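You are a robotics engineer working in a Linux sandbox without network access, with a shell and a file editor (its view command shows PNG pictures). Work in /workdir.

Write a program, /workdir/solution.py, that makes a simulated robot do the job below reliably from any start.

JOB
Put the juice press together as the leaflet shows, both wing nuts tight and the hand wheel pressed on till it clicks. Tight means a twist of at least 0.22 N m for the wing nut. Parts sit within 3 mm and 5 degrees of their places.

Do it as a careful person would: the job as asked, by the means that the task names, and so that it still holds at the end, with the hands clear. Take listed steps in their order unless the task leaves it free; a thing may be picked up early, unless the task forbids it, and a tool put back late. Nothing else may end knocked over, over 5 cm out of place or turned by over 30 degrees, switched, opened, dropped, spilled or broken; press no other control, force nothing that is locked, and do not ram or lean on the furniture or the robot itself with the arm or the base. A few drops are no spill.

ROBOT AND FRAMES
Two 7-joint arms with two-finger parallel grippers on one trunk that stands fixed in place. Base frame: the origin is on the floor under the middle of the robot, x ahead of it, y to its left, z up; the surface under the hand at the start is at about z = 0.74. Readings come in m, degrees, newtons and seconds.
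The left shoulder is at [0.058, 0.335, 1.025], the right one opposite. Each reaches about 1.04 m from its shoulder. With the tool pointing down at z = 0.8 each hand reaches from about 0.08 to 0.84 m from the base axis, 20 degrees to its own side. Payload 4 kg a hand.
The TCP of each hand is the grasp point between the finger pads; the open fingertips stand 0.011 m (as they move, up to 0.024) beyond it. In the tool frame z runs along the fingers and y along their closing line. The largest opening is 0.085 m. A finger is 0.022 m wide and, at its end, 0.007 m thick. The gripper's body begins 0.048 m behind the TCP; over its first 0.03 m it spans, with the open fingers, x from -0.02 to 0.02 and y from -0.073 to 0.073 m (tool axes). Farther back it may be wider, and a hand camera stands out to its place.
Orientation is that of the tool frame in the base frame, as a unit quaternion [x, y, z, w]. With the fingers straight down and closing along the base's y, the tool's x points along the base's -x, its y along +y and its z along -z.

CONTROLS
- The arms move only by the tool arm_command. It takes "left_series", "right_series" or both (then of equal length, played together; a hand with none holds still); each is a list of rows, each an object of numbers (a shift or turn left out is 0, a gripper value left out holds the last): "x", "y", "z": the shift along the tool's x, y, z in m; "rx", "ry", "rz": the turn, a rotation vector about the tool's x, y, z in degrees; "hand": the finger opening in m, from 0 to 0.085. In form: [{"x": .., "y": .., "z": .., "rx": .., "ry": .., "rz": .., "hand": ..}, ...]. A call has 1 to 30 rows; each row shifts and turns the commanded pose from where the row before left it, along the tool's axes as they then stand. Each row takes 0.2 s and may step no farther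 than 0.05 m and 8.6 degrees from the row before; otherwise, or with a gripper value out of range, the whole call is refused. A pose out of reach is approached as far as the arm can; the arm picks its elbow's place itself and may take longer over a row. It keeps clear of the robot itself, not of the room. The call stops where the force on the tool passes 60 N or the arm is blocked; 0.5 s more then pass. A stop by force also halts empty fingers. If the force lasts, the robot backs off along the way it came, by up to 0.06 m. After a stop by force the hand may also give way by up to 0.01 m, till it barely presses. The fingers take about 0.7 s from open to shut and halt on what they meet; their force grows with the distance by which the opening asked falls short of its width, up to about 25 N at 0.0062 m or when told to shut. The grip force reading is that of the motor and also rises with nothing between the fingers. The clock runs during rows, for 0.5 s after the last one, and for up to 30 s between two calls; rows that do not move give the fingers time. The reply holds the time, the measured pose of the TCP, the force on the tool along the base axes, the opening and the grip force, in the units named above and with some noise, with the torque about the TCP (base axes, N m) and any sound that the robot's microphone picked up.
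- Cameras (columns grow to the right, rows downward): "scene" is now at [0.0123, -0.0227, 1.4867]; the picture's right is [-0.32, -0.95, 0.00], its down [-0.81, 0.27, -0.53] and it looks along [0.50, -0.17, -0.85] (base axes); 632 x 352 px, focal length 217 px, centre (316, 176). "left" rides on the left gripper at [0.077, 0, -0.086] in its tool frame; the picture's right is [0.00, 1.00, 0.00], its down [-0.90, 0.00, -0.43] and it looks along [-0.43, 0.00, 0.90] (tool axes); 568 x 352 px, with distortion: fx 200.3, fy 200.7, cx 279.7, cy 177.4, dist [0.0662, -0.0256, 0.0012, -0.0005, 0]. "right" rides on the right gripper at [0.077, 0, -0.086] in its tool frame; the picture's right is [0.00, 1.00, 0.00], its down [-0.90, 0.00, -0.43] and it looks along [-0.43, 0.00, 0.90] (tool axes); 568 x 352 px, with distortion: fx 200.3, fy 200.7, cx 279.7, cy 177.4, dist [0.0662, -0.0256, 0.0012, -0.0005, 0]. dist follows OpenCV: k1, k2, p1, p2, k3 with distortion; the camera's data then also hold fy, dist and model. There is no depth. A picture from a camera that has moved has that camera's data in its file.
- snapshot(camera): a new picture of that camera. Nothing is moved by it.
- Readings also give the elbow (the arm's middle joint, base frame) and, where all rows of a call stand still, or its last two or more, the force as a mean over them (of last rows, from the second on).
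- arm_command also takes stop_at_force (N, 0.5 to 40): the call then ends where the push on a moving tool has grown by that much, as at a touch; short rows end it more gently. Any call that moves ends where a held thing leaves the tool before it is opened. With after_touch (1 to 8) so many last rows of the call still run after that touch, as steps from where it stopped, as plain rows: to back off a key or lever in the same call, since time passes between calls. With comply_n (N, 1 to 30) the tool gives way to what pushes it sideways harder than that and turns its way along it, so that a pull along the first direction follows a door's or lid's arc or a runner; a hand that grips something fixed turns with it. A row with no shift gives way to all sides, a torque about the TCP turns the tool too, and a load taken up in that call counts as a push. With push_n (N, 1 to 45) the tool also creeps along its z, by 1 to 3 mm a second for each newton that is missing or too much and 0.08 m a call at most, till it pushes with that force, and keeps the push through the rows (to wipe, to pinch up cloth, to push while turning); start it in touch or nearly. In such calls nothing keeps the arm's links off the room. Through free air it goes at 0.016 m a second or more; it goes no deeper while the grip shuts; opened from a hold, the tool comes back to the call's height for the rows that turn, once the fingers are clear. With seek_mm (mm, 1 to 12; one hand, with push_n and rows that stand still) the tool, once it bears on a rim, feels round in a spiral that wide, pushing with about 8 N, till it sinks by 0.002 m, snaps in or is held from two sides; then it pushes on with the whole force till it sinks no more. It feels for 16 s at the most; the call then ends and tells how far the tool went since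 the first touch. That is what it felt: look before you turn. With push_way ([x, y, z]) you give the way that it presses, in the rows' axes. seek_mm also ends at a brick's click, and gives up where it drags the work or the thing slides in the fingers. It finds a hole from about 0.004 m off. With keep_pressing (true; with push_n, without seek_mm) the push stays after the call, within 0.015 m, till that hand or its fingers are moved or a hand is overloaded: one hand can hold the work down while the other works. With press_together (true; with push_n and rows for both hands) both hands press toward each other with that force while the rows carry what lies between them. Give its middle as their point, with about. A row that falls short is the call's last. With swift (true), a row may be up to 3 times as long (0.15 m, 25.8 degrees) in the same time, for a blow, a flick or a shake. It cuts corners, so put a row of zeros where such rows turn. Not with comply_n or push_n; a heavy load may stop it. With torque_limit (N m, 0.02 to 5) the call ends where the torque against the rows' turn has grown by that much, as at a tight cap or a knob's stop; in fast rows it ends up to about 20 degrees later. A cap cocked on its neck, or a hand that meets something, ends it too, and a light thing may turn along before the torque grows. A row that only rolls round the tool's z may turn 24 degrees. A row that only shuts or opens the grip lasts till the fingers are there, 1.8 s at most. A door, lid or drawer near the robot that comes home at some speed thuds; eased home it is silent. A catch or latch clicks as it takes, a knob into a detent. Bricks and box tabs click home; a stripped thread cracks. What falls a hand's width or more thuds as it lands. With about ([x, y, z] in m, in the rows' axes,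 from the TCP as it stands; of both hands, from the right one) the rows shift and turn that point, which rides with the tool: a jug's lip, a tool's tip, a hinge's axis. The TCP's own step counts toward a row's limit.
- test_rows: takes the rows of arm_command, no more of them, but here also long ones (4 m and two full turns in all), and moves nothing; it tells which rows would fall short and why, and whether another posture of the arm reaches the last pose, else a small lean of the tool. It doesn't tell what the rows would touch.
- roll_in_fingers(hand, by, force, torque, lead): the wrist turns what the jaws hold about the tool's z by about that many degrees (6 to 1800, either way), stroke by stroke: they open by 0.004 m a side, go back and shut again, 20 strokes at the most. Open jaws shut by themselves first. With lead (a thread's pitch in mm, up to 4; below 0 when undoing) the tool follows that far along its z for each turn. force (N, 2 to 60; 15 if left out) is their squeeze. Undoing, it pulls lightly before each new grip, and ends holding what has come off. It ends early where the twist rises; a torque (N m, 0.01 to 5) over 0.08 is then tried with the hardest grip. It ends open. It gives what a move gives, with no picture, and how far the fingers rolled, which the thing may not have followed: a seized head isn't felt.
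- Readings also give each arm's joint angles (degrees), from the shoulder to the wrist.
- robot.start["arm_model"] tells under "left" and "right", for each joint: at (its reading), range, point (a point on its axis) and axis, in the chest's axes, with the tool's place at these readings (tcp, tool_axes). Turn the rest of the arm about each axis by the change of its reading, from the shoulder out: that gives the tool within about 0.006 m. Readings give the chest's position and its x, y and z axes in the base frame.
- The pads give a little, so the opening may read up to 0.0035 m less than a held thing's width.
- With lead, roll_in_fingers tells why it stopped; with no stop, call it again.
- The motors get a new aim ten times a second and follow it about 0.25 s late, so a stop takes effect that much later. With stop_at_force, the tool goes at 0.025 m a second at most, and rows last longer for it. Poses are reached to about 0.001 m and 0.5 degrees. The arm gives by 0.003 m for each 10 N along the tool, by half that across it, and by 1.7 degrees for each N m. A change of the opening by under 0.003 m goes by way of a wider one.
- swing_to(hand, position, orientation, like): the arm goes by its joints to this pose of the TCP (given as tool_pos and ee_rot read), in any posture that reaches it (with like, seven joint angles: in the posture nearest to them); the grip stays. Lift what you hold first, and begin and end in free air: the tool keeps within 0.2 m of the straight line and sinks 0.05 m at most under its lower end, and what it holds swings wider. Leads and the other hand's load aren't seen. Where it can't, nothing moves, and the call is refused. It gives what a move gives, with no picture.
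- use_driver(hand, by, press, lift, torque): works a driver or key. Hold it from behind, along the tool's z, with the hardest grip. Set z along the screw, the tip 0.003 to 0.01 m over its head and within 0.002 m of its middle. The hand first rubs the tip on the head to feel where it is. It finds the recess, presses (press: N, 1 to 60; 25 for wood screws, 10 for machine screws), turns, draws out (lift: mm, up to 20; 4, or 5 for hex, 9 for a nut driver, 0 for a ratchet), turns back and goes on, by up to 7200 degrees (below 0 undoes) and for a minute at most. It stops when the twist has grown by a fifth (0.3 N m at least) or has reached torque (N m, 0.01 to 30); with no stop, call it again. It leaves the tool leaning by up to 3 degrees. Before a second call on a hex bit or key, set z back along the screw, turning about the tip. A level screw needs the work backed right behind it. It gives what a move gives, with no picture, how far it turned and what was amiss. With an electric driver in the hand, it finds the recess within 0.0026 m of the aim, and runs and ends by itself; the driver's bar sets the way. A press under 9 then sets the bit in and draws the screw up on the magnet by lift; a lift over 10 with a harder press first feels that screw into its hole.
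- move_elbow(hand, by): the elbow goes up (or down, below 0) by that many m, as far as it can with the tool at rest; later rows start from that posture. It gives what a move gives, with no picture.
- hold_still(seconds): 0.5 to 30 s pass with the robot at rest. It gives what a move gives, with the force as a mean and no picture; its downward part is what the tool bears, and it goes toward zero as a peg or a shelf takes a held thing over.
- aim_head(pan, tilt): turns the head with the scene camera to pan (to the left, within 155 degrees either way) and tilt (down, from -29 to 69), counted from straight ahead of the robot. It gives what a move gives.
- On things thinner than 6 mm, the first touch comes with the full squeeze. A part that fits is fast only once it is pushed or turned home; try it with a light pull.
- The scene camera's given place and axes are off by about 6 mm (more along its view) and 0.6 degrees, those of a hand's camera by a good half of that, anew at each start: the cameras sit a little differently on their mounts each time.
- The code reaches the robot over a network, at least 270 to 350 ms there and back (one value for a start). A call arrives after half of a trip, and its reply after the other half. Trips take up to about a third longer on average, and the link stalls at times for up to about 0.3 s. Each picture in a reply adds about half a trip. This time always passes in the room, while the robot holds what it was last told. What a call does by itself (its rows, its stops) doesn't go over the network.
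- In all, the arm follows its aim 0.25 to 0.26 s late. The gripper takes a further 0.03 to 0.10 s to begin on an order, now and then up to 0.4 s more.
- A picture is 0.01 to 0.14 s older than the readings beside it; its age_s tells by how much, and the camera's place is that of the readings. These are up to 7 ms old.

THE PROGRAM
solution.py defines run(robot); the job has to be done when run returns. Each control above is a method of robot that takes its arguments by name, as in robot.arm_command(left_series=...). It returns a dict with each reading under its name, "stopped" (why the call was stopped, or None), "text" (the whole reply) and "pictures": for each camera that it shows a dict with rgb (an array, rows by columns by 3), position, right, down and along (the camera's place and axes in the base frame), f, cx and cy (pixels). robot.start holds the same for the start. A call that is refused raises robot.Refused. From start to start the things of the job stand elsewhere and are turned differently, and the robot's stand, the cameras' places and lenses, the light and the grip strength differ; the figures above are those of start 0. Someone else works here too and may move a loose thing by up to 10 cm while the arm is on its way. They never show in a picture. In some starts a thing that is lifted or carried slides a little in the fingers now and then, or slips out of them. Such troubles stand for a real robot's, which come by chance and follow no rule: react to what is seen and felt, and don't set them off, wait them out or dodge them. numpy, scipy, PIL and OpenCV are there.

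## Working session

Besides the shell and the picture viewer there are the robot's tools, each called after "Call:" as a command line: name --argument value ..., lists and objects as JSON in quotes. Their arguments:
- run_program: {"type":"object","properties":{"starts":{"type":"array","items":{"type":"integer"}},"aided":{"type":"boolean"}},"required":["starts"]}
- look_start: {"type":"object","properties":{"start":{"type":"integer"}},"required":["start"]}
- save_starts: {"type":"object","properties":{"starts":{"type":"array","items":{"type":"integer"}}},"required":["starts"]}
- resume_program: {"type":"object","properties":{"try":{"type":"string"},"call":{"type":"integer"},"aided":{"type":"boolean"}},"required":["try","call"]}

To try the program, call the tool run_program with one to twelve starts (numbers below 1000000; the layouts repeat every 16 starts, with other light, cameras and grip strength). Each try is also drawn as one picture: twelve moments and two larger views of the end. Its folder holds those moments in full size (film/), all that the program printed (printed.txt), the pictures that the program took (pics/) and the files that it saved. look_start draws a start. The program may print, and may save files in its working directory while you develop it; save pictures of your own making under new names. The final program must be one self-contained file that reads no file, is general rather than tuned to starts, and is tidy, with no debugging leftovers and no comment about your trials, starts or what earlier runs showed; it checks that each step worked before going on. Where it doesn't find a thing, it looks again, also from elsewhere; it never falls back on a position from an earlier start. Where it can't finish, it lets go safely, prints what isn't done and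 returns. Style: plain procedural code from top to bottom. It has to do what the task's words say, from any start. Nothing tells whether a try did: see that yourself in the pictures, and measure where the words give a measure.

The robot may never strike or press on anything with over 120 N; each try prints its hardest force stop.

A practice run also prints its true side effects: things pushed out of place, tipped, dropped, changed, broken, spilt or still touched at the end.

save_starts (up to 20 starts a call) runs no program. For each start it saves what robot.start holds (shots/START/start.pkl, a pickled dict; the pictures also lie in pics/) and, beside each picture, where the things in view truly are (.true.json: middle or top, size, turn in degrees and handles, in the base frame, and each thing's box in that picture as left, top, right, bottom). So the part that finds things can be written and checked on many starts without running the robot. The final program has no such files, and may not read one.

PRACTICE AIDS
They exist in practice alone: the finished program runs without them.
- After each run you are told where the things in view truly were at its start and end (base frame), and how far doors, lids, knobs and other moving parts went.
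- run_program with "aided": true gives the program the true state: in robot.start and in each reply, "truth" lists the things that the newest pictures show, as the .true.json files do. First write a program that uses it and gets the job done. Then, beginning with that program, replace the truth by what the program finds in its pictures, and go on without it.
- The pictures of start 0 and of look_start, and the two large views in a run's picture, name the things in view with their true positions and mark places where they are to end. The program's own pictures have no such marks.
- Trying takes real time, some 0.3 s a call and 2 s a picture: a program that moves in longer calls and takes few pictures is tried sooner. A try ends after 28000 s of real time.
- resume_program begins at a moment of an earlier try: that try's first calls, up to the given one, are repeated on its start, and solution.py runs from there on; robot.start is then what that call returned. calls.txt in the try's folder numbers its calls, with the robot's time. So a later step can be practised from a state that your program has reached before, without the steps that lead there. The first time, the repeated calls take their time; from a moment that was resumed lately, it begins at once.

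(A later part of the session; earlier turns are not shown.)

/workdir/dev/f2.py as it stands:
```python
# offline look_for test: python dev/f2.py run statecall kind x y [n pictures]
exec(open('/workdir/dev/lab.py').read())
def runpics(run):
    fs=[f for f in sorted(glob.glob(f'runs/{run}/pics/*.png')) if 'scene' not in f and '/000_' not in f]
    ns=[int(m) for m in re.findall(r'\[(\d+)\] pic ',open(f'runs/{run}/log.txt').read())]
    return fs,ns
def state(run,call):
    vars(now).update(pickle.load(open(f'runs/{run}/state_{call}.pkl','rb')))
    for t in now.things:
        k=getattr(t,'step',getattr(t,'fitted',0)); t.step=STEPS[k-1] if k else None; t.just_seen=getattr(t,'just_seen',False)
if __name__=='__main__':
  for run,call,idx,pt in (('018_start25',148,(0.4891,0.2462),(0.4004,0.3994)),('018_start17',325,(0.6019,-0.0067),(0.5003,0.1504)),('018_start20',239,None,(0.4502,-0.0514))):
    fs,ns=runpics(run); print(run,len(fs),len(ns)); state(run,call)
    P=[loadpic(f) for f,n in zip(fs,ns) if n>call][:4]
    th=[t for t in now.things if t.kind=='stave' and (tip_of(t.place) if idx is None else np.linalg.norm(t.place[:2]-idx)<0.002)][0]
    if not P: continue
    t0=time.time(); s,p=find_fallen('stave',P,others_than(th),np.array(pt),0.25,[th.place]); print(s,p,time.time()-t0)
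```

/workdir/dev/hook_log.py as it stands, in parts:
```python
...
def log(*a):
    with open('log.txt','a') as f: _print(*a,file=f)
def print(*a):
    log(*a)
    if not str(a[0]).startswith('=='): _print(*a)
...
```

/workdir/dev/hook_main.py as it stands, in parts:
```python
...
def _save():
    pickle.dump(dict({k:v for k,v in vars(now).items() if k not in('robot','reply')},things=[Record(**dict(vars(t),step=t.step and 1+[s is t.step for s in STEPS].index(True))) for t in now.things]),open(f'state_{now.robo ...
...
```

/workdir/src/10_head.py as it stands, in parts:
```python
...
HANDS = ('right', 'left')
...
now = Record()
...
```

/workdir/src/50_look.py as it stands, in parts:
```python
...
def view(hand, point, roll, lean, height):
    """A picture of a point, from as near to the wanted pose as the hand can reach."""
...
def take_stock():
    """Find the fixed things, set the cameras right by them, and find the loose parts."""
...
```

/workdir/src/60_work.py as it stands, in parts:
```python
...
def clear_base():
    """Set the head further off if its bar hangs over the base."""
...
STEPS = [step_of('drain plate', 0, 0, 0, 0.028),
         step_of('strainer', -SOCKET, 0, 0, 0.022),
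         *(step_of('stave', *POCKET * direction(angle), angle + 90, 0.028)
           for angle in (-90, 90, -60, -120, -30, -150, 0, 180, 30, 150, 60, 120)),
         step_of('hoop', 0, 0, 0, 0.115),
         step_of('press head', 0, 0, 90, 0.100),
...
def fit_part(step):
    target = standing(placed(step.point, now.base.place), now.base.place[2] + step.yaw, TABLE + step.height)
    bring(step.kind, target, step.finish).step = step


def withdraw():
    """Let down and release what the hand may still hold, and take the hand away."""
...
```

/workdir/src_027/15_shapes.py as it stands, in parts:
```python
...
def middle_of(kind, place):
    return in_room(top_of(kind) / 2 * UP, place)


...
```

```bash
cd /workdir; sed -n 272,338p src/30_find.py; sed -n 1,90p src/40_plan.py
```

```text
        yield 1, fit(pictures, shape, start, (4, 2))
    if kind == 'stave':
        yield 1, fit(pictures, shape, laid_down(free), (4, 2))
        slid = [np.insert(in_room(slide * UP, free), [2, 3, 3], free[[2, 4, 5]]) for slide in np.arange(-0.03, 0.031, 0.003)]
        yield 0.85, fit(pictures, shape, max(slid, key=lambda place: agreement(pictures, shape, place, 3)), (4, 2), 6)


def support(kind, place, known):
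    """How well a thing would rest here, from 0 to 1: not in the air, not sunk in, not in the place of its like."""
    if any(np.linalg.norm((middle_of(kind, thing.place) - middle_of(kind, place)) * [1, 1, 0.3]) < 0.015
           for thing in known if thing.kind == kind):
        return 0
    points, axis = hull_of(kind, place), in_room(np.linspace(0, top_of(kind) * UP, 11), place)
    room, lowest = room_round(points, pillars(known)).min(), points[:, 2].min() - TABLE
    sunk = np.mean(room_round(axis, pillars(thing for thing in known if thing.kind in ('rack', 'stave'))) < 0.002)
    return ramp(min(room, lowest), 0.012, 0.004) * ramp(lowest, -0.008, -0.003) * ramp(sunk, 0.55, 0.3)


def find_fallen(kind, pictures, known, centre, reach, likely):
    """Like find, for a thing that may lie any way and on top of others, or stand at one of some likely places."""
    shape = SHAPES.get('fallen ' + kind, SHAPES[kind])
    rough, pictures = [], usable(pictures, kind)
    mark(pictures, known, kind)
    groups = stave_guesses(pictures, centre, reach) if kind == 'stave' else guesses(kind, pictures, known, centre, reach)
    for places in chain(([place] for place in likely), groups):
        near = showing(pictures, middle_of(kind, places[0]))
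        if len(near) > 1:
            for place in sorted(places, key=lambda place: -agreement(near[:4], shape, place, 5))[:2]:
                place = fit(near[:4], shape, place, (7, 4))
                rough.append((agreement(near, shape, place, 3) * (0.3 + colouring(near, shape, place))
                              * (1 + support(kind, place, known)), place))
    best, tried = (0, None), []
    for _, start in sorted(rough, key=lambda one: -one[0]):
        middle = middle_of(kind, start)
        if len(tried) == 24 or sum(np.linalg.norm(other - middle) < 0.025 for other in tried) > 5:
            continue
        tried.append(middle)
        for trust, place in refined(kind, shape, showing(pictures, middle, 8) or pictures, start):
            seen = showing(pictures, middle_of(kind, place), 8)
            if seen:
                score = (trust * ramp(len(seen), -1, 3) * agreement(seen, shape, place) * colouring(seen, shape, place)
                         * support(kind, place, known))
                best = max(best, (score, place), key=lambda one: one[0])
    return best


def calibrate(pictures, fixtures):
    """Fit the places of the fixed things and the mounts of both hand cameras to all the pictures at once."""
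    units = np.array([0.001, 0.001, 0.001, 0.1, 0.1, 0.1, 0.001, 0.001])
    for reach in (8, 5, 3, 2, 2):
        matches = [(index, edges(picture, shape, thing.place, reach))
                   for index, (thing, shape) in enumerate(fixtures) for picture in pictures]

        def unpacked(values):
            mounts = dict(zip(HANDS, values[:16].reshape(2, 8) * units))
            return mounts, [thing.place + np.r_[change * [0.001, 0.001, 0.1], 0, 0, 0]
                            for (thing, _), change in zip(fixtures, values[16:].reshape(-1, 3))]

        def errors(values):
            mounts, places = unpacked(values)
            return np.concatenate([match.weight * misfit(match, places[index], mounts[match.picture.hand])
                                   for index, match in matches] + [0.15 * values[:16]])

        start = np.concatenate([now.mount[hand] / units for hand in HANDS] + [np.zeros(3 * len(fixtures))])
        now.mount, places = unpacked(least_squares(errors, start, loss='cauchy', f_scale=0.2 * reach, max_nfev=6).x)
        for (thing, _), place in zip(fixtures, places):
            thing.place = place


# ---------------------------------------------------------------- planning

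def grip_of(span, opening, pinch, deep, step=15, yaw=0, off=(0, 0)):
    """A way to hold a thing. The fingers, opened this far, close on a span at the pinch height, this far off the
    thing's middle, and reach deep below it. They close at the yaw to the thing's y, or whole steps further round."""
    return Record(span=span, opening=opening, pinch=pinch, deep=deep, step=step, yaw=yaw, off=off)


GRIPS = {
    'drain plate': [grip_of(0.0216, 0.042, 0.019, 0.010)],
    'strainer': [grip_of(0.014, 0.032, 0.028, 0.006)],
    'stave': [grip_of(0.010, 0.022, 0.087, 0.012, 180), grip_of(0.024, 0.0325, 0.091, 0.010, 180, yaw=90)],
    'hoop': [grip_of(0.022, 0.038, 0.009, 0.007, off=(0, y)) for y in (-0.0625, 0.0625)],
    'press head': [grip_of(0.026, 0.045, 0.078, 0.010, 180)],
    'wing nut': [grip_of(0.0185, 0.032, 0.006, 0.0045, 180)] + [
        grip_of(0.004, 0.016, 0.012, 0.007, 180, off=(x, 0)) for x in (-0.0235, 0.0235)],
    'hand wheel': [grip_of(0.0516, 0.066, 0.018, 0.009, 60)],
}
FALLEN_GRIPS = dict(GRIPS, **{
    'strainer': [grip_of(0.030, 0.046, 0.017, 0.009)],
    'stave': [grip_of(span, span + 0.011, pinch, 0.009, 180, yaw) for span, yaw in ((0.010, 0), (0.024, 90))
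              for pinch in (0.095, 0.085, 0.07, 0.05)],
    'wing nut': [grip_of(0.0185, 0.032, 0.006, 0.006, 180), grip_of(0.040, 0.054, 0.014, 0.009, 180, yaw=90)],
    'hand wheel': [grip_of(0.0503, 0.066, 0.02, 0.009)],
    'press head': [*GRIPS['press head'], grip_of(0.013, 0.035, 0.045, 0.009, 180, yaw=90)],
})
LEANS = (0, -8, 8, -16, 16, -24, 24, -32, 32)
STEEPEST = -52, 65  # leaning further, the arm lets its elbow down among the things
TRUNK = np.array([0, 0, 1, 0, 0, 0, 0.15, 2.0])
CRUISE, LOW = 0.845, 0.745


def fingertip(opening):
    """How far the fingertips stand beyond the TCP."""
    return np.sqrt(0.057 ** 2 - (opening / 2 - 0.005) ** 2) - 0.0325


def lowest_finger(opening, lean):
    """The height of the fingertips' lowest corner over the TCP."""
    return -direction(np.abs(lean)) @ [fingertip(opening), 0.011]


def hand_balls(opening):
    """Balls (x, y, z, radius) in the tool's frame that cover the hand."""
    tip, half = fingertip(opening), opening / 2
    finger = [(x, half + 0.0035, tip - back, 0.0035) for x in (-0.0075, 0, 0.0075) for back in (0.0035, 0.018, 0.033)]
    finger += [(0, half + 0.016, tip - 0.051, 0.014)] + [(0, 0.043 + 0.12 * opening, z, 0.02) for z in (-0.06, -0.08)]
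    side = finger + [(-0.047, 0.008, -0.095, 0.017), (0.05, 0.02, -0.165, 0.036)]
    body = [(0, 0, z, 0.042) for z in np.arange(-0.09, -0.32, -0.036)] + [(0.082, 0, -0.097, 0.03), (-0.042, 0, -0.13, 0.022)]
    return np.vstack([side, np.multiply(side, [1, -1, 1, 1]), body])


def load_balls(kind, place, pose):
    """Points all over a thing, in the frame of the tool that holds it."""
    return np.insert((hull_of(kind, place) - pose[:3]) @ axes(pose), 3, 0, 1)


def others_than(thing):
    return [other for other in now.things if other is not thing]


def obstacles(without=None):
    return np.vstack([pillars(others_than(without)), TRUNK])


def spread(poses, balls, rows):
    """Level gap between each ball at each pose and each pillar, and the height of the balls' middles."""
    poses = np.atleast_2d(poses)
    middles = poses[:, None, :3] + np.einsum('nij,bj->nbi', axes(poses), balls[:, :3])
    return beside(middles, rows), middles[..., 2]


def clearance(poses, balls, rows):
    """The least room that the balls have at each pose. Fingertips and loads may be down on the table."""
    level, height = spread(poses, balls, rows)
    over = height[..., None] - rows[:, 7]
    room = (np.hypot(np.maximum(level, 0), np.maximum(over, 0)) + np.minimum(np.maximum(level, over), 0)).min(-1)
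    return (np.where(balls[:, 3] > 0.01, np.minimum(room, height - TABLE), room) - balls[:, 3]).min(-1)


def raised(poses, balls, rows, margin, floor=TABLE):
    """The poses, lifted where needed so that the balls keep a margin over the pillars and the floor."""
    level, height = spread(poses, balls, rows)
    tops = np.maximum(np.where(level < balls[:, 3, None] + margin, rows[:, 7], 0).max(-1), floor)
    lift = np.maximum((tops + balls[:, 3] + margin - height).max(-1), 0)
    return poses + np.outer(lift, [0, 0, 1, 0, 0]).reshape(np.shape(poses))
```

```bash
cd /workdir; ls dev runs runs/030* | head -150; cat dev/r1.py; cat dev/h1.py; cat dev/mk.sh dev/hook_log.py dev/hook_main.py
```

```text
dev:
a1.py
a2.py
a3.py
a4.py
a5.py
a6.py
a7.py
b1.py
b2.py
b3.py
b4.py
b5.py
b6.py
b7.py
b8.py
c1.py
c2.py
calib.pkl
coarse.pkl
crop.py
d1.py
d2.py
d3.py
d4.py
d5.py
d6.py
d7.py
drop.py
ds.sh
e1.py
e2.py
e3.py
e4.py
e5.py
e6.py
e7.py
ed.py
f1.py
f2.py
f3.py
f4.py
f5.py
f6.py
f7.py
g1.py
g2.py
g3.py
h1.py
h2.py
h3.py
h4.py
hook_log.py
hook_main.py
known.py
known_stub.py
lab.py
lg.sh
m1.py
m2.py
m3.py
mk.sh
mont.py
p1.py
p2.py
p3.py
p4.py
p5.py
q1.py
r1.py
resume.py
s1.pkl
sheet.py
stats.py
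stub.py
t_collect.py
util.py
world.pkl
world_old.pkl
xlib.py
ylib.py

runs:
002_start5
003_start5
004_start1
005_start1
006_start1
007_start1
008_start1
009_start0
009_start2
009_start3
010_start10
010_start11
010_start12
010_start13
010_start14
010_start15
010_start4
010_start5
010_start6
010_start7
010_start8
010_start9
011_start0
011_start11
011_start13
011_start2
012_start0
013_start0
014_start0
015_start11
015_start13
015_start2
015_start5
016_start0
016_start11
016_start13
016_start27
016_start29
016_start43
016_start45
016_start5
017_start0
017_start11
017_start13
017_start2
018_start17
018_start20
018_start25
018_start26
019_start0
019_start13
019_start2
019_start5
020_start19
020_start22
020_start23
020_start36
021_start16
021_start24
021_start28
021_start30
021_start31
021_start33
021_start41
021_start59
025_start31
026_start19
exec(open('/workdir/dev/h1.py').read())
run='030_start104'; fs,ns=runpics(run); state(run,460); ims=[]
print(now.base.place,now.mount)
hoop=[t for t in now.things if t.kind=='hoop'][0]
for lo,hi in ((427,435),(461,470),(491,499)):
    P=[loadpic(f) for f,k in zip(fs,ns) if lo<=k<=hi]
    p=fit(P,SHAPES['hoop'],hoop.place,(8,5,3,2)); print(lo,p,agreement(P,SHAPES['hoop'],p))
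    ims+=[label(crop(q,middle_of('hoop',p),150,1.2,[p],SHAPES['hoop']),lo) for q in P[:4]]
tile(ims,4)
__name__='x'
exec(open('/workdir/dev/f2.py').read())
CASES=[('026_start33',378,(0.686,0.107,0.802)),('026_start24',379,(0.441,0.029,0.802)),('026_start41',107,(0.498,0.085,0.802)),('026_start22',92,(0.626,-0.072,0.802)),
('026_start26',282,(0.589,-0.023,0.788)),('026_start5',271,(0.651,0.059,0.808)),('026_start23',99,(0.486,-0.057,0.757)),('026_start20',172,(0.556,-0.215,0.786)),('026_start24',144,(0.466,-0.227,0.791))]
def crop(p,pt,r=60,s=2.0,places=(),shape=None):
    (u,v),ok=project(p,np.array(pt))
    im=cv2.resize(cv2.getRectSubPix(show(p.rgb),(2*r,2*r),(float(u),float(v))),None,fx=s,fy=s,interpolation=cv2.INTER_CUBIC)
    cv2.circle(im,(int(r*s),int(r*s)),3,(0,0,255),1)
    for place,col in zip(places,((0,255,0),(255,0,0),(255,0,255))):
        _,px,n=silhouette(p,shape or SHAPES['stave'],place)
        for q,m in zip(px,n):
            a=(q-[u,v]+r)*s; cv2.line(im,tuple(a.astype(int)),tuple((a+m*2).astype(int)),col,1)
    return im
def casepics(run,call,n=7):
    fs,ns=runpics(run); state(run,call)
    return [loadpic(f) for f,k in zip(fs,ns) if k>call][:n]
#!/bin/bash
cd /workdir; cat src/*.py dev/hook_log.py dev/hook_main.py "$@" > solution.py; python -c "import ast;ast.parse(open('solution.py').read())"

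# ======== dev logging
np.set_printoptions(precision=4,suppress=True,linewidth=190)
import pickle, time as _time
_print=print
def log(*a):
    with open('log.txt','a') as f: _print(*a,file=f)
def print(*a):
    log(*a)
    if not str(a[0]).startswith('=='): _print(*a)
class _Spy:
    def __init__(s,r): s.r=r; s.start=r.start; s.Refused=r.Refused; s.n=0; s.truth={}; s.shots=[]
    def __getattr__(s,name):
        def call(**kw):
            s.count=s.__dict__.get('count',0)+1
            if s.count>globals().get('CAP',850): raise SystemError('call cap')
            r=getattr(s.r,name)(**kw); s.n+=1
            if name=='snapshot':
                s.last_truth=r.get('truth',[]); log(f'  [{s.n}] pic',kw['camera'])
                if globals().get('TRUTH_HOOK'): TRUTH_HOOK(s.last_truth)
                return r
            if name=='test_rows': return r
            h=kw.get('hand') or ('left' if 'left_series' in kw else 'right' if 'right_series' in kw else now.out or 'right')
            known=('the left tool went','the right tool went','stopped in row','time','left_','right_','chest','head pan','left joints','right joints')
            extra=[l[:150] for l in r['text'].split('\n') if not l.startswith(known)]
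            R=Rotation.from_quat(r[h+'_ee_rot']).as_matrix(); p=np.array(r[h+'_tool_pos'])*1000
            y=(bearing(R[:,1])-90)%360; l=np.degrees(np.arctan2(-R[2,0],-R[2,2])); sd=np.degrees(np.arcsin(R[2,1]))
            import sys
            who=[]; f=sys._getframe(1)
            while f and len(who)<2:
                if f.f_code.co_name not in ('play','follow','shift'): who.append(f.f_code.co_name)
                f=f.f_back
            opts={k:v for k,v in kw.items() if not k.endswith('series') and k not in('hand','position','orientation','like')}
            log(f"  [{s.n}] t{r['time']:.1f} {who[1][:9]}>{who[0][:9]} {h[0]} {p[0]:.1f} {p[1]:.1f} {p[2]:.1f} y{y:.1f} l{l:.1f} s{sd:.1f} F{r[h+'_wrist_force']} T{r[h+'_wrist_torque']} w{r[h+'_gripper_width']*1000:.1f} q{np.round(r[h+'_joint angles']).astype(int).tolist()}".replace(', ',','),opts or '',(r['stopped'] or '').split('; the commanded')[0].replace('the force on the tool changed by as much as was asked','TOUCH').replace('stopped in row','row').replace(' (left hand)','').replace(' (right hand)','')[:200],extra or '')
            return r
        return call

import traceback
def _wrap(name,show):
    f=globals()[name]
    def g(*a,**k):
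        r=f(*a,**k); log('   #',name,show(r,*a)); return r
    globals()[name]=g
_wrap('plan',lambda w,*a: w and f'{w.thing.kind} {w.hand} cost {w.cost:.2f} span {w.grip.span} from {w.thing.place} to {w.target} pick {w.pick} put {getattr(w,"put",getattr(w,"lean",getattr(w,"step",0)))}')
_wrap('find',lambda r,*a:(a[0],round(float(r[0]),2),r[1]))
_wrap('lower',lambda r,h,p,g,*a:f'gap {r*1000:.1f} off {np.round((where(h,p)-g)[:2]*1000,1)}')
_wrap('feel_in',lambda r,w,*a:f'gap {r*1000:.1f} off {np.round((where(w.hand,w.point)[:2]-w.target[:2])*1000,1)}')
_wrap('calibrate',lambda r,*a:(now.mount,now.base.place,now.rack.place))
_wrap('find_fallen',lambda r,*a:(a[0],round(float(r[0]),2),r[1],r[1] is not None and middle_of(a[0],r[1])))
_lf=look_for
def look_for(thing,point,likely):
    log(f'look_for {thing.kind} [{now.robot.n}] t{now.reply["time"]:.0f}',point); _save(); r=_lf(thing,point,likely); log('   # found' if r else '   # MISSING',thing.place); return r
def _save():
    pickle.dump(dict({k:v for k,v in vars(now).items() if k not in('robot','reply')},things=[Record(**dict(vars(t),step=t.step and 1+[s is t.step for s in STEPS].index(True))) for t in now.things]),open(f'state_{now.robot.n}.pkl','wb'))
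_fit=fit_part
def fit_part(*a,**k):
    _save(); print(f'== [{now.robot.n}] t{now.reply["time"]:.0f}',a[0].kind,np.round(a[0].point,3)); return _fit(*a,**k)
_run=run
def run(robot):
    try: _run(_Spy(robot))
    except Exception: print(traceback.format_exc()[-500:])
```

```bash
cd /workdir; ls runs | tail -30; ls runs/030_start104 runs/030_start104/pics | head -40; cat dev/f2.py | head -60; cat dev/lg.sh dev/ds.sh; cat runs/030_start104/printed.txt | tail; ls runs/030_start104/film
```

```text
026_start31
026_start33
026_start41
026_start5
027_start19
027_start20
027_start22
027_start23
027_start24
027_start26
027_start28
027_start30
027_start31
027_start33
027_start41
027_start5
028_start28
029_start28
030_start100
030_start101
030_start102
030_start103
030_start104
030_start105
030_start106
030_start107
030_start108
030_start109
030_start110
030_start111
runs/030_start104:
calls.txt
film
film.png
log.txt
pics
printed.txt
solution.py
state_113.pkl
state_169.pkl
state_213.pkl
state_229.pkl
state_261.pkl
state_272.pkl
state_283.pkl
state_297.pkl
state_308.pkl
state_320.pkl
state_331.pkl
state_343.pkl
state_356.pkl
state_370.pkl
state_382.pkl
state_394.pkl
state_406.pkl
state_418.pkl
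state_426.pkl
state_460.pkl
state_512.pkl
state_53.pkl
state_581.pkl
state_649.pkl
state_69.pkl
state_77.pkl

runs/030_start104/pics:
000_left.json
000_left.png
000_right.json
000_right.png
# offline look_for test: python dev/f2.py run statecall kind x y [n pictures]
exec(open('/workdir/dev/lab.py').read())
def runpics(run):
    fs=[f for f in sorted(glob.glob(f'runs/{run}/pics/*.png')) if 'scene' not in f and '/000_' not in f]
    ns=[int(m) for m in re.findall(r'\[(\d+)\] pic ',open(f'runs/{run}/log.txt').read())]
    return fs,ns
def state(run,call):
    vars(now).update(pickle.load(open(f'runs/{run}/state_{call}.pkl','rb')))
    for t in now.things:
        k=getattr(t,'step',getattr(t,'fitted',0)); t.step=STEPS[k-1] if k else None; t.just_seen=getattr(t,'just_seen',False)
if __name__=='__main__':
  for run,call,idx,pt in (('018_start25',148,(0.4891,0.2462),(0.4004,0.3994)),('018_start17',325,(0.6019,-0.0067),(0.5003,0.1504)),('018_start20',239,None,(0.4502,-0.0514))):
    fs,ns=runpics(run); print(run,len(fs),len(ns)); state(run,call)
    P=[loadpic(f) for f,n in zip(fs,ns) if n>call][:4]
    th=[t for t in now.things if t.kind=='stave' and (tip_of(t.place) if idx is None else np.linalg.norm(t.place[:2]-idx)<0.002)][0]
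    if not P: continue
    t0=time.time(); s,p=find_fallen('stave',P,others_than(th),np.array(pt),0.25,[th.place]); print(s,p,time.time()-t0)
#!/bin/bash
# lg.sh run from to width
awk -v a=$2 -v b=${3:-99999} '{ if (match($0,/\[[0-9]+\]/) && RSTART<6) n=substr($0,RSTART+1,RLENGTH-2)+0; if (n>=a && n<=b) print }' runs/$1/log.txt | grep -v '^ *File\|^    [a-z~(_]\|^     ' | sed "s/ q\[[^]]*\]//; s/'stop_at_force'/sf/; s/'torque_limit'/tl/; s/the torque grew by the amount asked/TORQ/; s/it sank and bears again, or is held from two sides/SANK/; s/  */ /g" | { if [ -z "$T" ]; then sed 's/ T\[[^]]*\]//'; else cat; fi; } | cut -c1-${4:-200}
#!/bin/bash
# ds.sh run : one line per event of a drop test
grep -h '^==\|dropped\|TRUE\|# found\|# plan\|TROUBLE\|MISSING\|^look_for\|left the tool' /workdir/runs/$1/log.txt | python3 -c "
import sys,re
for l in sys.stdin:
    n=lambda s:[float(x) for x in re.findall(r'-?\d+\.?\d*(?:e-?\d+)?',s)]
    if l.startswith('=='): print('\n'+l.split()[1],end=' ')
    elif 'dropped' in l: v=n(l); print(f'DROP{v[0]:.0f}/{v[1]:.0f}',end=' ')
    elif 'left the tool' in l: print('(lost)',end=' ')
    elif l.startswith('look_for'): print('L'+l.split('[')[1].split(']')[0],end='')
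    elif '# found' in l: v=n(l); print(f'(tip{(v[4]**2+v[5]**2)**.5:.0f} z{(v[3]-.74)*1000:.0f})',end=' ')
    elif 'TRUE' in l: v=n(l.split('err')[1]); c=n(l.split('TRUE')[1]); print(f'T[{c[0]:.3f},{c[1]:.3f},{c[2]:.3f}]e{sum(x*x for x in v)**.5:.0f}',end=' ')
    elif '# plan' in l: print('>'+re.search(r'(left|right) cost',l)[1][0]+('p' if 'span 0 ' in l else 'r' if 'to None' in l else 'd'),end=' ')
    else: print(l.strip(),end=' ')
print()
" | grep -v '^\[[0-9]*\] >.d $' | grep -v '^$'
The press is put together.
00_0s.png
01_41s.png
02_95s.png
03_172s.png
04_283s.png
05_412s.png
06_577s.png
07_794s.png
08_1036s.png
09_1292s.png
10_1513s.png
11_1698s.png
```

```bash
cd /workdir; cat dev/e7.py; cat dev/lab.py | head -70; dev/lg.sh 030_start104 53 229 170 | grep -v ' pic \|view>\|go>travel' | head -120
```

```text
def stretched(hand,lean):
    p=PARK[hand]; w=p[:3]-WRIST*axes(p)[:,2]
    q=np.r_[0,0,0,bearing(w-SHOULDER[hand])+180,lean]; q[:3]=w+WRIST*axes(q)[:,2]; return q
def _run(robot):
    known(robot)
    for h,lean in (('right',-50),('right',-70),('left',-60)):
        q=stretched(h,-70); swing(h,q); j=posture(h,q)[0][0]; j[4]+=170; j[5]*=-1; j[6]=-160 if j[6]>=0 else 160
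        now.reply=now.robot.swing_to(hand=h,position=q[:3].tolist(),like=j.tolist(),orientation=Rotation.from_matrix(axes(q)).as_quat().tolist()); now.aim[h]=measured(h)
        print('flipped',now.reply[h+'_joint angles'])
        follow(h,line(pose_of(h),PARK[h]))
        print(now.reply[h+'_joint angles'])
        if not swing(h,PARK[h]):
            q=stretched(h,lean); print(q,posture(h,q))
            print('stretch',swing(h,q),now.reply[h+'_joint angles'])
            print('park',swing(h,PARK[h]),now.reply[h+'_joint angles'])
        else: print('direct ok',now.reply[h+'_joint angles'])
import glob,re,json,sys,pickle,os,time
os.chdir('/workdir')
exec(''.join(open(f).read() for f in sorted(glob.glob('/workdir/src/*.py'))))
np.set_printoptions(precision=4,suppress=True,linewidth=190)
def reset():
    now.mount={h:np.zeros(8) for h in HANDS}; now.grey={h:np.full(3,150.) for h in HANDS}
reset()
def loadpic(f,opening=0.085):
    d=json.load(open(f[:-4]+'.json')); d['rgb']=cv2.imread(f)[:,:,::-1].copy()
    p=prepared('left' if 'left' in os.path.basename(f) else 'right',d,opening); p.file=f; return p
def pics(s):
    return [loadpic(f) for f in sorted(glob.glob(f'data/{s}/pics/*.png')) if '000_' not in f and 'scene' not in f]
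STARTS=[0]+list(range(2,16))
def truth(s):
    T={}
    for f in glob.glob(f'shots/{s%16}/pics/*.true.json'):
        for t in json.load(open(f))['things']:
            T.setdefault(t['name'],[])
            if not any(np.linalg.norm(np.array(t['centre'])-u['centre'])<0.01 for u in T[t['name']]): T[t['name']].append(t)
    return T
def show(i): return (np.clip(i*150,0,255)).astype(np.uint8)[...,::-1].copy()
def tile(ims,cols,out='pics/a.png'):
    h=max(i.shape[0] for i in ims);w=max(i.shape[1] for i in ims)
    ims=[cv2.copyMakeBorder(i,0,h-i.shape[0]+2,0,w-i.shape[1]+2,0) for i in ims]
    while len(ims)%cols: ims.append(ims[0]*0)
    cv2.imwrite(out,np.vstack([np.hstack(ims[i:i+cols]) for i in range(0,len(ims),cols)]))
def label(i,t): cv2.putText(i,str(t),(4,14),0,0.5,(0,255,255),1); return i
 # calibrate ({'right': array([ 0.0006, 0.0044, 0.0007, -0.1358, -0.0005, -0.1097, -0.0003, 0.0002]), 'left': array([-0.0004, -0.0014, -0.001 , -0.1114, -0.1779, -0.7608,
 # find ('hoop', 0.86, array([ 0.322 , -0.5044, 0.2634, 0.74 , 0. , 0. ]))
 # find ('press head', 0.62, array([ 0.5822, -0.5014, 83.9961, 0.74 , 0. , 0. ]))
 # find ('drain plate', 0.85, array([ 0.3288, -0.13 , -0.0245, 0.74 , 0. , 0. ]))
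 # find ('hand wheel', 0.78, array([ 0.4404, -0.7077, 15.1356, 0.74 , 0. , 0. ]))
 # find ('wing nut', 0.63, array([ 0.4597, -0.461 , 3.3116, 0.74 , 0. , 0. ]))
 # find ('wing nut', 0.6, array([ 0.6269, -0.0652, 47.696 , 0.74 , 0. , 0. ]))
 # find ('strainer', 0.9, array([ 0.369 , 0.1137, -0.415 , 0.74 , 0. , 0. ]))
== [53] t121 drain plate [0 0]
 # plan drain plate right cost 0.04 span 0.0216 from [ 0.3288 -0.13 -0.0245 0.74 0. 0. ] to [ 0.4703 -0.2101 0.0193 0.768 0. 0. ] pick [ 0.3288 -0.13 0.7732 209.9755 0. ]
 # find ('drain plate', 0.78, array([ 0.3291, -0.1306, -0.2629, 0.74 , 0. , 0. ]))
 [56] t139.1 pick_up>set_finge r 328.7 -128.6 833.6 y209.9 l-0.2 s0.1 F[-0.9,1.1,-0.5] w42.0 
 [57] t141.4 pick_up>reach_dow r 328.8 -129.4 800.0 y209.9 l-0.1 s0.0 F[0.0,-0.1,0.4] w42.0 {sf: 5} 
 [58] t142.5 lower>centre r 330.0 -130.9 800.2 y209.9 l-0.2 s0.1 F[0.4,0.2,-0.8] w42.0 {sf: 5} 
 [59] t144.6 g>lower r 330.4 -131.0 772.9 y209.9 l-0.1 s0.0 F[0.1,0.3,0.8] w42.0 {sf: 4} 
 # lower gap -0.3 off [ 0.9 -0.2]
 [60] t146.1 pick_up>set_finge r 330.6 -131.0 773.2 y209.9 l-0.2 s0.1 F[-0.2,-0.1,0.7] w21.5 
 [61] t147.2 move_part>pick_up r 330.4 -130.7 793.3 y209.9 l-0.2 s0.1 F[0.5,0.8,-0.4] w21.5 
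 [63] t151.0 lower>centre r 471.7 -209.4 821.1 y195.1 l-0.1 s-0.1 F[0.2,-0.3,-0.5] w21.5 {sf: 5} 
 [64] t152.2 lower>centre r 471.0 -210.7 821.8 y195.1 l-0.1 s-0.1 F[-0.5,0.9,-0.5] w21.5 {sf: 5} 
 [65] t153.3 lower>centre r 472.5 -209.8 821.6 y195.1 l-0.1 s-0.1 F[-0.3,-0.3,-0.5] w21.5 {sf: 5} 
 [66] t154.5 lower>centre r 471.0 -210.4 820.8 y195.1 l-0.1 s-0.1 F[-0.1,-0.1,-0.6] w21.5 {sf: 5} 
 [67] t156.6 g>lower r 471.4 -210.3 800.8 y195.1 l-0.1 s-0.1 F[0.4,0.9,0.4] w21.5 {sf: 10} row 1: TOUCH 
 # lower gap -0.4 off [-0.2 -0.1]
 [68] t157.9 let_go>set_finge r 471.4 -210.4 799.9 y195.1 l-0.1 s-0.1 F[-0.7,-0.1,0.0] w42.4 
 [69] t158.9 move_part>let_go r 471.0 -209.7 834.6 y195.1 l-0.2 s-0.1 F[0.4,-0.2,0.0] w42.4 
== [69] t159 strainer [-0.107 0. ]
 # plan strainer right cost 0.57 span 0.014 from [ 0.369 0.1137 -0.415 0.74 0. 0. ] to [ 0.3636 -0.2101 0.0193 0.762 0. 0. ] pick [ 0.369 0.1137 0.7865 239.585 0. ] put [
 # find ('strainer', 0.86, array([0.3693, 0.1132, 8.0829, 0.74 , 0. , 0. ]))
 [72] t165.3 pick_up>set_finge r 370.0 113.7 845.6 y239.5 l0.3 s-0.2 F[-0.8,-0.3,0.3] w31.4 
 [73] t167.8 pick_up>reach_dow r 370.2 112.7 803.8 y233.0 l0.2 s-0.1 F[0.4,-0.6,-0.9] w31.4 {sf: 5} 
 [74] t169.5 g>lower r 369.6 112.6 786.8 y233.0 l0.2 s-0.1 F[-0.6,0.0,0.0] w31.4 {sf: 4} 
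 # lower gap 0.3 off [ 0. -0.4]
 [75] t170.9 pick_up>set_finge r 370.8 112.6 787.4 y233.0 l0.2 s-0.1 F[0.6,0.2,1.0] w13.6 
 [76] t172.0 move_part>pick_up r 369.8 112.3 806.6 y233.1 l0.2 s-0.2 F[-0.6,-1.2,0.1] w13.6 
look_for strainer [77] t176 [ 0.3637 -0.2112 0.76 ]
 [86] t200.4 go>swing r 299.9 -549.3 1119.3 y150.1 l0.1 s-0.1 F[-0.4,0.3,0.6] w84.8 
 # find_fallen ('strainer', 0.36, array([ 0.4076, -0.183 , 166.6263, 0.7507, 0. , 76. ]), array([ 0.3916, -0.1792, 0.7548]))
 # find_fallen ('strainer', 0.3, array([ 0.3676, -0.2094, 276.5762, 0.7507, 0. , 76. ]), array([ 0.3695, -0.2258, 0.7548]))
 # find_fallen ('strainer', 0.26, array([ 0.3997, -0.244 , 163.2409, 0.7507, 0. , 76. ]), array([ 0.3839, -0.2393, 0.7548]))
 # MISSING [0.3693 0.1132 8.0829 0.74 0. 0. ]
look_for strainer [113] t267 [ 0.4703 -0.2101 0.838 ]
 # find_fallen ('strainer', 0.49, array([ 0.3589, -0.1123, 316.3046, 0.7507, 0. , 76. ]), array([ 0.3708, -0.1237, 0.7548]))
 # find_fallen ('strainer', 0.41, array([ 0.3562, -0.1115, 317.6295, 0.7507, 0. , 76. ]), array([ 0.3684, -0.1227, 0.7548]))
 # find_fallen ('strainer', 0.42, array([ 0.3563, -0.1114, 317.2021, 0.7507, 0. , 76. ]), array([ 0.3684, -0.1226, 0.7548]))
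 [150] t377.7 go>swing l 300.4 499.6 1119.9 y209.9 l-0.0 s-0.1 F[-0.6,-0.7,0.3] w85.1 
 # find_fallen ('strainer', 0.38, array([ 0.3532, -0.1124, 319.9461, 0.7507, 0. , 76. ]), array([ 0.3658, -0.1231, 0.7548]))
 # found [ 0.3532 -0.1124 319.9461 0.7507 0. 76. ]
 # plan strainer right cost 7.06 span 0.03 from [ 0.3532 -0.1124 319.9461 0.7507 0. 76. ] to None pick [ 0.3711 -0.1275 0.7677 319.9461 -28. ] put 45
 [161] t407.4 pick_up>reach_dow r 372.0 -127.8 802.1 y319.9 l-28.2 s0.1 F[0.3,0.5,0.3] w46.1 {sf: 5} 
 [162] t409.7 g>lower r 371.3 -128.3 767.4 y319.9 l-28.2 s0.1 F[0.4,0.4,-0.4] w46.1 {sf: 4} 
 # lower gap -0.3 off [-0.1 -0.6]
 [163] t411.1 pick_up>set_finge r 371.3 -128.4 767.7 y319.9 l-28.2 s0.1 F[-0.6,0.1,0.5] w29.8 
 [164] t412.2 move_part>pick_up r 372.1 -127.9 788.0 y319.9 l-28.2 s0.1 F[0.7,-0.1,-1.2] w29.8 
 [166] t417.9 lower>centre r 350.5 -90.3 788.1 y269.9 l45.1 s0.1 F[-0.4,-0.2,-0.4] w29.8 {sf: 5} 
 [167] t419.7 g>lower r 350.9 -89.9 773.0 y269.9 l45.1 s0.1 F[-0.4,0.3,0.0] w29.8 {sf: 3} row 1: TOUCH 
 # lower gap 5.1 off [0.6 0. ]
 [168] t420.9 let_go>set_finge r 350.9 -89.9 773.0 y269.9 l45.1 s0.1 F[-0.3,0.5,0.6] w45.8 
 [169] t422.2 put_aside>let_go r 350.1 -90.3 816.5 y269.9 l45.0 s0.1 F[-0.7,1.1,-0.1] w45.8 
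look_for strainer [169] t422 [ 0.3506 -0.1 0.7627]
 # find_fallen ('strainer', 0.51, array([ 0.346 , -0.0895, 289.1872, 0.7507, 0. , 76. ]), array([ 0.3514, -0.1051, 0.7548]))
 # find_fallen ('strainer', 0.55, array([ 0.3462, -0.0896, 289.3097, 0.7507, 0. , 76. ]), array([ 0.3517, -0.1051, 0.7548]))
 # find_fallen ('strainer', 0.53, array([ 0.3471, -0.0897, 287.037 , 0.7507, 0. , 76. ]), array([ 0.3519, -0.1055, 0.7548]))
 # found [ 0.3471 -0.0897 287.037 0.7507 0. 76. ]
 # plan strainer right cost 7.09 span 0.03 from [ 0.3471 -0.0897 287.037 0.7507 0. 76. ] to None pick [ 0.3539 -0.112 0.7677 287.037 -28. ] put 45
 [205] t518.0 pick_up>reach_dow r 354.7 -113.0 801.5 y287.0 l-27.9 s-0.2 F[0.9,-0.3,0.0] w46.1 {sf: 5} 
 [206] t520.3 g>lower r 352.5 -112.1 766.5 y287.1 l-27.9 s-0.2 F[-0.2,-0.3,-0.5] w46.1 {sf: 4} 
 # lower gap -1.2 off [-1.7 0.2]
 [207] t521.8 pick_up>set_finge r 353.2 -112.2 766.6 y286.9 l-28.3 s0.1 F[-0.4,0.2,0.9] w29.3 
 [208] t523.0 move_part>pick_up r 353.0 -112.3 787.1 y286.9 l-28.3 s0.1 F[-0.9,-0.5,0.0] w29.3 
 [210] t527.8 lower>centre r 350.8 -90.3 787.9 y270.1 l44.9 s-0.0 F[-0.1,0.2,-0.2] w29.3 {sf: 5} 
 [211] t529.8 g>lower r 350.7 -90.3 770.2 y270.1 l44.9 s-0.0 F[0.3,0.2,-0.4] w29.3 {sf: 3} row 1: TOUCH 
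 # lower gap 2.3 off [ 0.4 -0.4]
 [212] t531.2 let_go>set_finge r 350.8 -90.4 770.2 y270.1 l44.9 s-0.0 F[0.6,0.8,-0.2] w46.1 
 [213] t532.4 put_aside>let_go r 351.7 -90.1 813.9 y270.1 l44.6 s0.0 F[0.6,0.7,1.0] w46.1 
look_for strainer [213] t532 [ 0.3504 -0.1004 0.7598]
 # find_fallen ('strainer', 0.76, array([ 0.3511, -0.1011, -42.7308, 0.74 , 0. , 0. ]), array([ 0.3511, -0.1011, 0.757 ]))
 # found [ 0.3511 -0.1011 -42.7308 0.74 0. 0. ]
 # plan strainer right cost 0.57 span 0.014 from [ 0.3511 -0.1011 -42.7308 0.74 0. 0. ] to [ 0.3636 -0.2101 0.0193 0.762 0. 0. ] pick [ 0.3511 -0.1011 0.7865 212.2692 0. 
 # find ('strainer', 0.0, None)
 [224] t563.0 pick_up>set_finge r 351.3 -101.3 846.5 y212.3 l0.1 s0.1 F[0.3,-0.2,-0.2] w32.2 
 [225] t565.6 pick_up>reach_dow r 351.0 -100.8 803.9 y212.3 l0.1 s0.1 F[-0.3,0.4,-1.2] w32.2 {sf: 5} 
 [226] t567.1 g>lower r 351.1 -101.9 786.1 y212.3 l0.1 s0.1 F[-0.6,-0.4,-1.2] w32.2 {sf: 4} 
 # lower gap -0.4 off [-0.3 -0.6]
 [227] t568.6 pick_up>set_finge r 351.3 -101.4 786.6 y212.3 l0.1 s0.1 F[-0.5,-0.5,-0.9] w0.0 
 [228] t570.0 let_go>set_finge r 351.3 -101.3 787.0 y212.3 l0.1 s0.1 F[0.6,0.1,-0.5] w32.0 
 [229] t571.1 pick_up>let_go r 351.4 -102.7 810.9 y212.3 l0.1 s0.1 F[-0.5,0.6,-1.2] w32.0 
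look_for strainer [229] t571 [ 0.3511 -0.1011 0.757 ]
```

```bash
cd /workdir; grep -a -n '^==' runs/030_start106/log.txt | tail -7; python3 - <<'E'
import json,glob
f=sorted(glob.glob('/workdir/shots/1000/pics/*.true.json'))
print(f); print(open(f[0]).read()[:900])
E
```

```text
317:== [248] t555 stave [0.031 0.054]
352:== [275] t615 stave [-0.031  0.054]
371:== [290] t651 hoop [0 0]
396:== [310] t690 press head [0 0]
416:== [325] t715 wing nut [ 0.    -0.112]
491:== [395] t869 wing nut [0.    0.112]
566:== [465] t1024 hand wheel [0 0]
['/workdir/shots/1000/pics/000_left.true.json', '/workdir/shots/1000/pics/000_right.true.json', '/workdir/shots/1000/pics/000_scene.true.json']
{"time_s": 0.0, "things": [{"name": "drain plate", "centre": [0.328, -0.13, 0.755], "size": [0.101, 0.101, 0.03], "yaw": 36.0, "tilt": 0, "foot_top_z": [0.74, 0.77], "box": [68, 38, 129, 100]}, {"name": "juice strainer", "centre": [0.369, 0.114, 0.757], "size": [0.03, 0.03, 0.034], "yaw": 19.0, "tilt": 0, "foot_top_z": [0.74, 0.774], "box": [224, 88, 240, 105]}, {"name": "oak stave", "centre": [0.444, 0.19, 0.802], "size": [0.024, 0.01, 0.1], "yaw": -89.0, "tilt": 0, "foot_top_z": [0.752, 0.852], "box": [264, 134, 278, 152]}, {"name": "oak stave", "centre": [0.445, 0.15, 0.802], "size": [0.024, 0.01, 0.1], "yaw": -89.0, "tilt": 0, "foot_top_z": [0.752, 0.852], "box": [240, 135, 259, 153]}, {"name": "oak stave", "centre": [0.445, 0.11, 0.802], "size": [0.024, 0.01, 0.1], "yaw": -89.0, "tilt": 0, "foot_top_z": [0.752, 0.852], "box": [215, 135, 240, 153]}, {"name": "oak stave", "centre": [0
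```

```bash
cd /workdir; dev/lg.sh 030_start104 229 261 170 | grep -v ' pic \|view>\|go>travel' | head -40; dev/lg.sh 030_start106 290 326 170 | grep -v ' pic \|view>'; grep -a calibrate runs/030_start106/log.txt; grep -a -A1 calibrate runs/030_start104/log.txt | head -1
```

```text
 [229] t571.1 pick_up>let_go r 351.4 -102.7 810.9 y212.3 l0.1 s0.1 F[-0.5,0.6,-1.2] w32.0 
look_for strainer [229] t571 [ 0.3511 -0.1011 0.757 ]
 # find_fallen ('strainer', 0.75, array([ 0.2585, -0.1017, -79.8465, 0.74 , 0. , 0. ]), array([ 0.2585, -0.1017, 0.757 ]))
 # find_fallen ('strainer', 0.77, array([ 0.2583, -0.1019, -19.7005, 0.74 , 0. , 0. ]), array([ 0.2583, -0.1019, 0.757 ]))
 # found [ 0.2583 -0.1019 -19.7005 0.74 0. 0. ]
 # plan strainer left cost 0.67 span 0.014 from [ 0.2583 -0.1019 -19.7005 0.74 0. 0. ] to [ 0.3636 -0.2101 0.0193 0.762 0. 0. ] pick [ 0.2583 -0.1019 0.7865 115.2995 0. ]
 [247] t625.7 go>swing r 300.7 -550.4 1119.9 y150.0 l0.2 s0.1 F[-0.1,-0.7,-0.1] w85.2 
 # find ('strainer', 0.86, array([ 0.2574, -0.1016, 1.3689, 0.74 , 0. , 0. ]))
 [251] t634.6 pick_up>set_finge l 256.5 -101.6 846.3 y115.2 l0.2 s0.3 F[-0.1,-0.6,0.3] w32.3 
 [252] t637.1 pick_up>reach_dow l 255.5 -100.6 804.8 y121.1 l0.1 s0.1 F[0.5,-0.6,-0.7] w32.3 {sf: 5} 
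 [253] t638.2 lower>centre l 257.3 -101.4 804.2 y121.1 l0.1 s0.1 F[0.5,0.4,-0.3] w32.3 {sf: 5} 
 [254] t639.8 g>lower l 256.8 -101.4 786.3 y121.1 l0.1 s0.1 F[-0.2,0.5,0.0] w32.3 {sf: 4} 
 # lower gap -0.2 off [-0.3 -0. ]
 [255] t641.0 pick_up>set_finge l 257.0 -101.4 786.3 y121.1 l0.1 s0.1 F[0.6,-0.4,0.5] w14.1 
 [256] t642.1 move_part>pick_up l 257.3 -101.2 806.1 y121.1 l0.1 s0.1 F[0.0,0.5,-0.4] w14.1 
 [258] t646.3 lower>centre l 363.7 -209.4 830.9 y180.0 l0.2 s0.0 F[0.8,0.6,0.5] w14.1 {sf: 5} 
 [259] t648.6 g>lower l 363.8 -209.7 808.1 y180.0 l0.2 s0.0 F[0.2,-0.8,0.1] w14.1 {sf: 10} row 1: TOUCH 
 # lower gap -0.2 off [0.4 0.2]
 [260] t649.8 let_go>set_finge l 363.8 -209.7 808.0 y180.0 l0.2 s0.0 F[0.2,-0.2,0.5] w31.5 
 [261] t651.6 move_part>let_go l 363.4 -210.0 831.8 y180.0 l0.2 s0.0 F[-0.1,0.1,-0.1] w31.5 
== [261] t652 stave [ 0. -0.062]
 # plan stave right cost 2.99 span 0.024 from [ 0.5179 -0.0088 91.0931 0.752 0. 0. ] to [ 0.4703 -0.2721 0.0193 0.768 0. 0. ] pick [ 0.5201 -0.0087 0.8584 181.0931 8. ] p
 [290] t650.9 move_part>let_go l 534.5 -160.9 900.1 y209.7 l-16.0 s0.1 F[-1.2,0.9,0.7] w22.4 
== [290] t651 hoop [0 0]
 # plan hoop right cost 0.02 span 0.022 from [ 0.437 -0.3534 -2.7086 0.74 0. 0. ] to [ 0.5694 -0.2112 -0.0063 0.855 0. 0. ] pick [ 0.418 -0.413 0.7662 162.2914 0. ] put [
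 [291] t657.0 go>travel l 298.7 503.4 1117.9 y209.8 l0.2 s0.2 F[0.7,0.0,0.0] w85.1 
 [292] t658.2 go>travel l 299.2 501.9 1117.8 y209.8 l0.2 s0.2 F[0.2,-0.2,0.6] w85.1 
 [293] t663.2 go>swing l 299.8 500.1 1119.8 y210.0 l0.1 s-0.1 F[0.2,0.8,0.3] w85.1 
 [294] t664.5 go>travel l 299.7 500.0 1119.9 y210.0 l0.1 s-0.1 F[0.3,0.0,-0.3] w85.1 
 [295] t667.7 go>travel r 419.8 -414.1 827.2 y162.2 l-0.1 s0.3 F[0.0,-0.7,-0.1] w85.2 
 # find ('hoop', 0.63, array([ 0.4369, -0.3541, 0.2281, 0.74 , 0. , 0. ]))
 [297] t669.9 pick_up>set_finge r 418.9 -414.2 827.7 y162.2 l-0.2 s0.3 F[-0.4,0.6,-0.5] w38.6 
 [298] t672.3 pick_up>reach_dow r 422.3 -417.2 786.9 y165.2 l-0.0 s0.0 F[-0.4,-0.3,-0.3] w38.6 {sf: 5} 
 [299] t673.4 lower>centre r 421.4 -414.3 786.1 y165.2 l-0.1 s-0.0 F[-1.5,0.2,0.5] w38.6 {sf: 5} 
 [300] t675.0 g>lower r 420.5 -414.0 765.9 y165.2 l-0.0 s0.0 F[1.1,0.5,0.1] w38.6 {sf: 4} 
 # lower gap -0.3 off [-0.7 1. ]
 [301] t676.2 pick_up>set_finge r 420.6 -414.2 766.1 y165.1 l-0.0 s0.0 F[-1.3,0.1,0.0] w21.8 
 [302] t677.3 move_part>pick_up r 421.8 -414.8 787.2 y165.2 l-0.0 s0.1 F[0.7,0.9,-1.5] w21.8 
 [303] t680.9 go>travel r 601.2 -266.2 912.5 y209.9 l-0.2 s0.2 F[0.0,0.3,-1.8] w21.8 
 [304] t682.2 lower>centre r 598.3 -265.1 899.3 y209.9 l-0.1 s0.1 F[-0.1,0.0,-1.1] w21.8 {sf: 5} 
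 [305] t683.3 lower>centre r 601.1 -265.2 899.8 y209.9 l-0.1 s0.1 F[-0.3,0.2,-0.8] w21.8 {sf: 5} 
 [306] t684.3 lower>centre r 600.4 -267.3 901.3 y209.9 l-0.1 s0.1 F[-0.7,-0.5,-1.0] w21.8 {sf: 5} 
 [307] t685.3 lower>centre r 600.8 -266.2 899.6 y209.9 l-0.1 s0.1 F[0.1,-0.4,-2.9] w21.8 {sf: 5} 
 [308] t687.2 g>lower r 599.2 -266.8 881.1 y209.9 l-0.1 s0.0 F[0.4,-0.3,5.8] w21.8 {sf: 10} 
 # lower gap -0.0 off [-1. -0.6]
 [309] t688.8 let_go>set_finge r 599.1 -266.9 881.1 y209.9 l-0.0 s0.0 F[0.3,-0.3,-0.6] w38.3 
 [310] t690.0 move_part>let_go r 599.1 -266.0 903.6 y209.9 l-0.1 s0.1 F[-0.2,-0.2,0.6] w38.3 
== [310] t690 press head [0 0]
 # plan press head right cost 0.89 span 0.026 from [ 0.6613 -0.3031 66.179 0.74 0. 0. ] to [ 0.5694 -0.2112 89.9937 0.84 0. 0. ] pick [ 0.6604 -0.3051 0.8332 246.179 -8. 
 [311] t692.5 go>travel r 660.9 -307.0 892.9 y246.2 l-7.8 s0.2 F[0.3,-0.4,-0.2] w85.1 
 # find ('press head', 0.61, array([ 0.6625, -0.3032, 66.1469, 0.74 , 0. , 0. ]))
 [313] t694.7 pick_up>set_finge r 660.7 -306.8 893.2 y246.1 l-7.8 s-0.2 F[0.2,-0.4,-0.2] w45.0 
 [314] t695.8 pick_up>reach_dow r 662.4 -306.1 886.0 y246.1 l-7.8 s-0.2 F[0.3,0.3,-0.7] w45.0 {sf: 5} 
 [315] t698.7 g>lower r 662.4 -305.4 833.9 y246.1 l-7.8 s-0.2 F[0.1,1.2,-0.4] w45.0 {sf: 4} 
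 # lower gap 0.7 off [0.5 0.2]
 [316] t700.1 pick_up>set_finge r 662.4 -305.2 833.5 y246.1 l-7.8 s-0.2 F[-1.2,0.7,0.1] w25.6 
 [317] t701.5 pick_up>slide_out r 663.1 -305.6 833.5 y246.1 l-7.8 s-0.2 F[-0.4,-0.3,-4.0] w25.6 
 [318] t702.9 pick_up>slide_out r 671.0 -317.2 835.0 y246.1 l-7.8 s-0.2 F[0.3,-0.1,-4.6] w25.6 {sf: 12} 
 [319] t703.9 move_part>pick_up r 670.3 -317.4 855.3 y246.1 l-7.8 s-0.2 F[0.5,-0.1,-5.9] w25.6 
 [320] t707.0 go>travel r 567.3 -213.2 981.7 y269.7 l-8.1 s0.1 F[0.9,-0.3,-5.5] w25.6 
 [321] t708.4 lower>centre r 571.2 -214.7 969.9 y269.7 l-7.9 s0.1 F[0.3,0.4,-5.6] w25.6 {sf: 5} 
 [322] t709.5 lower>centre r 569.1 -213.8 970.4 y269.7 l-7.9 s0.3 F[-0.3,0.4,-5.5] w25.6 {sf: 5} 
 [323] t712.4 g>lower r 568.9 -213.6 933.3 y270.0 l-8.1 s0.3 F[3.3,-0.3,-5.5] w25.6 {sf: 10} row 1: TOUCH 
 # lower gap -0.2 off [-0.2 0.1]
 [324] t714.0 let_go>set_finge r 567.4 -213.2 932.9 y270.0 l-8.1 s0.3 F[0.4,-0.2,0.9] w45.6 
 [325] t715.4 move_part>let_go r 567.7 -212.8 994.9 y270.0 l-8.1 s0.3 F[-1.1,-0.6,-0.3] w45.6 
== [325] t715 wing nut [ 0. -0.112]
 # plan wing nut right cost 0.43 span 0.0185 from [ 0.4805 -0.0294 8.2017 0.74 0. 0. ] to [ 0.5694 -0.3232 -0.0063 0.932 0. 0. ] pick [ 0.4805 -0.0294 0.7658 188.2017 0. 
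 [326] t719.3 go>travel r 480.5 -31.8 826.1 y188.3 l0.4 s0.1 F[-0.6,0.0,-0.1] w85.3 
   # calibrate ({'right': array([ 0.0005,  0.0012,  0.0065, -0.4459, -0.0179, -0.3868, -0.0002,  0.0005]), 'left': array([ 0.0011,  0.002 ,  0.0097,  0.1389,  0.3252,  0.2604,  0.0002, -0.0005])}, array([ 0.5694, -0.2112, -0.0063,  0.74  ,  0.    ,  0.    ]), array([  0.6289,   0.0329, 103.0561,   0.74  ,   0.    ,   0.    ]))
   # calibrate ({'right': array([ 0.0006,  0.0044,  0.0007, -0.1358, -0.0005, -0.1097, -0.0003,  0.0002]), 'left': array([-0.0004, -0.0014, -0.001 , -0.1114, -0.1779, -0.7608,  0.0003, -0.0002])}, array([ 0.4703, -0.2101,  0.0193,  0.74  ,  0.    ,  0.    ]), array([ 0.481 ,  0.0905, 91.0931,  0.74  ,  0.    ,  0.    ]))
```

```bash
cd /workdir; cp -r src src_030; cat > dev/e8.py <<'E'

def _tr(name):
    return [np.array(t['centre']) for t in now.robot.last_truth if name in t['name']]
def _views(kind,name):
    th=[t for t in now.things if t.kind==kind][0]; _save()
    for hand in ('right','left'):
        for roll,lean,h in ((-90,-16,0.13),(90,-16,0.13),(0,-16,0.13),(-90,-16,0.2),(90,-16,0.2)):
            p=view(hand,middle_of(kind,th.place),roll,lean,th.place[3]+h)
            log('VIEW',kind,now.robot.n,hand,roll,lean,h,json.dumps([(t['name'],t['centre']) for t in now.robot.last_truth if t['name'] not in('oak stave',)]))
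import json
def _run(robot):
    now.robot, now.reply, now.things, now.out, now.failed = robot, robot.start, [], None, []
    now.aim, now.doubt, now.grey = {}, {}, {}
    now.mount = {hand: np.zeros(8) for hand in HANDS}
    take_stock(); clear_base()
    fit_part(STEPS[0]); _views('drain plate','plate')
    for k in (2,3,8,9): fit_part(STEPS[k])
    fit_part(STEPS[14]); _views('hoop','hoop')
    withdraw()
E
dev/mk.sh dev/e8.py
```

```text
(no output)
```

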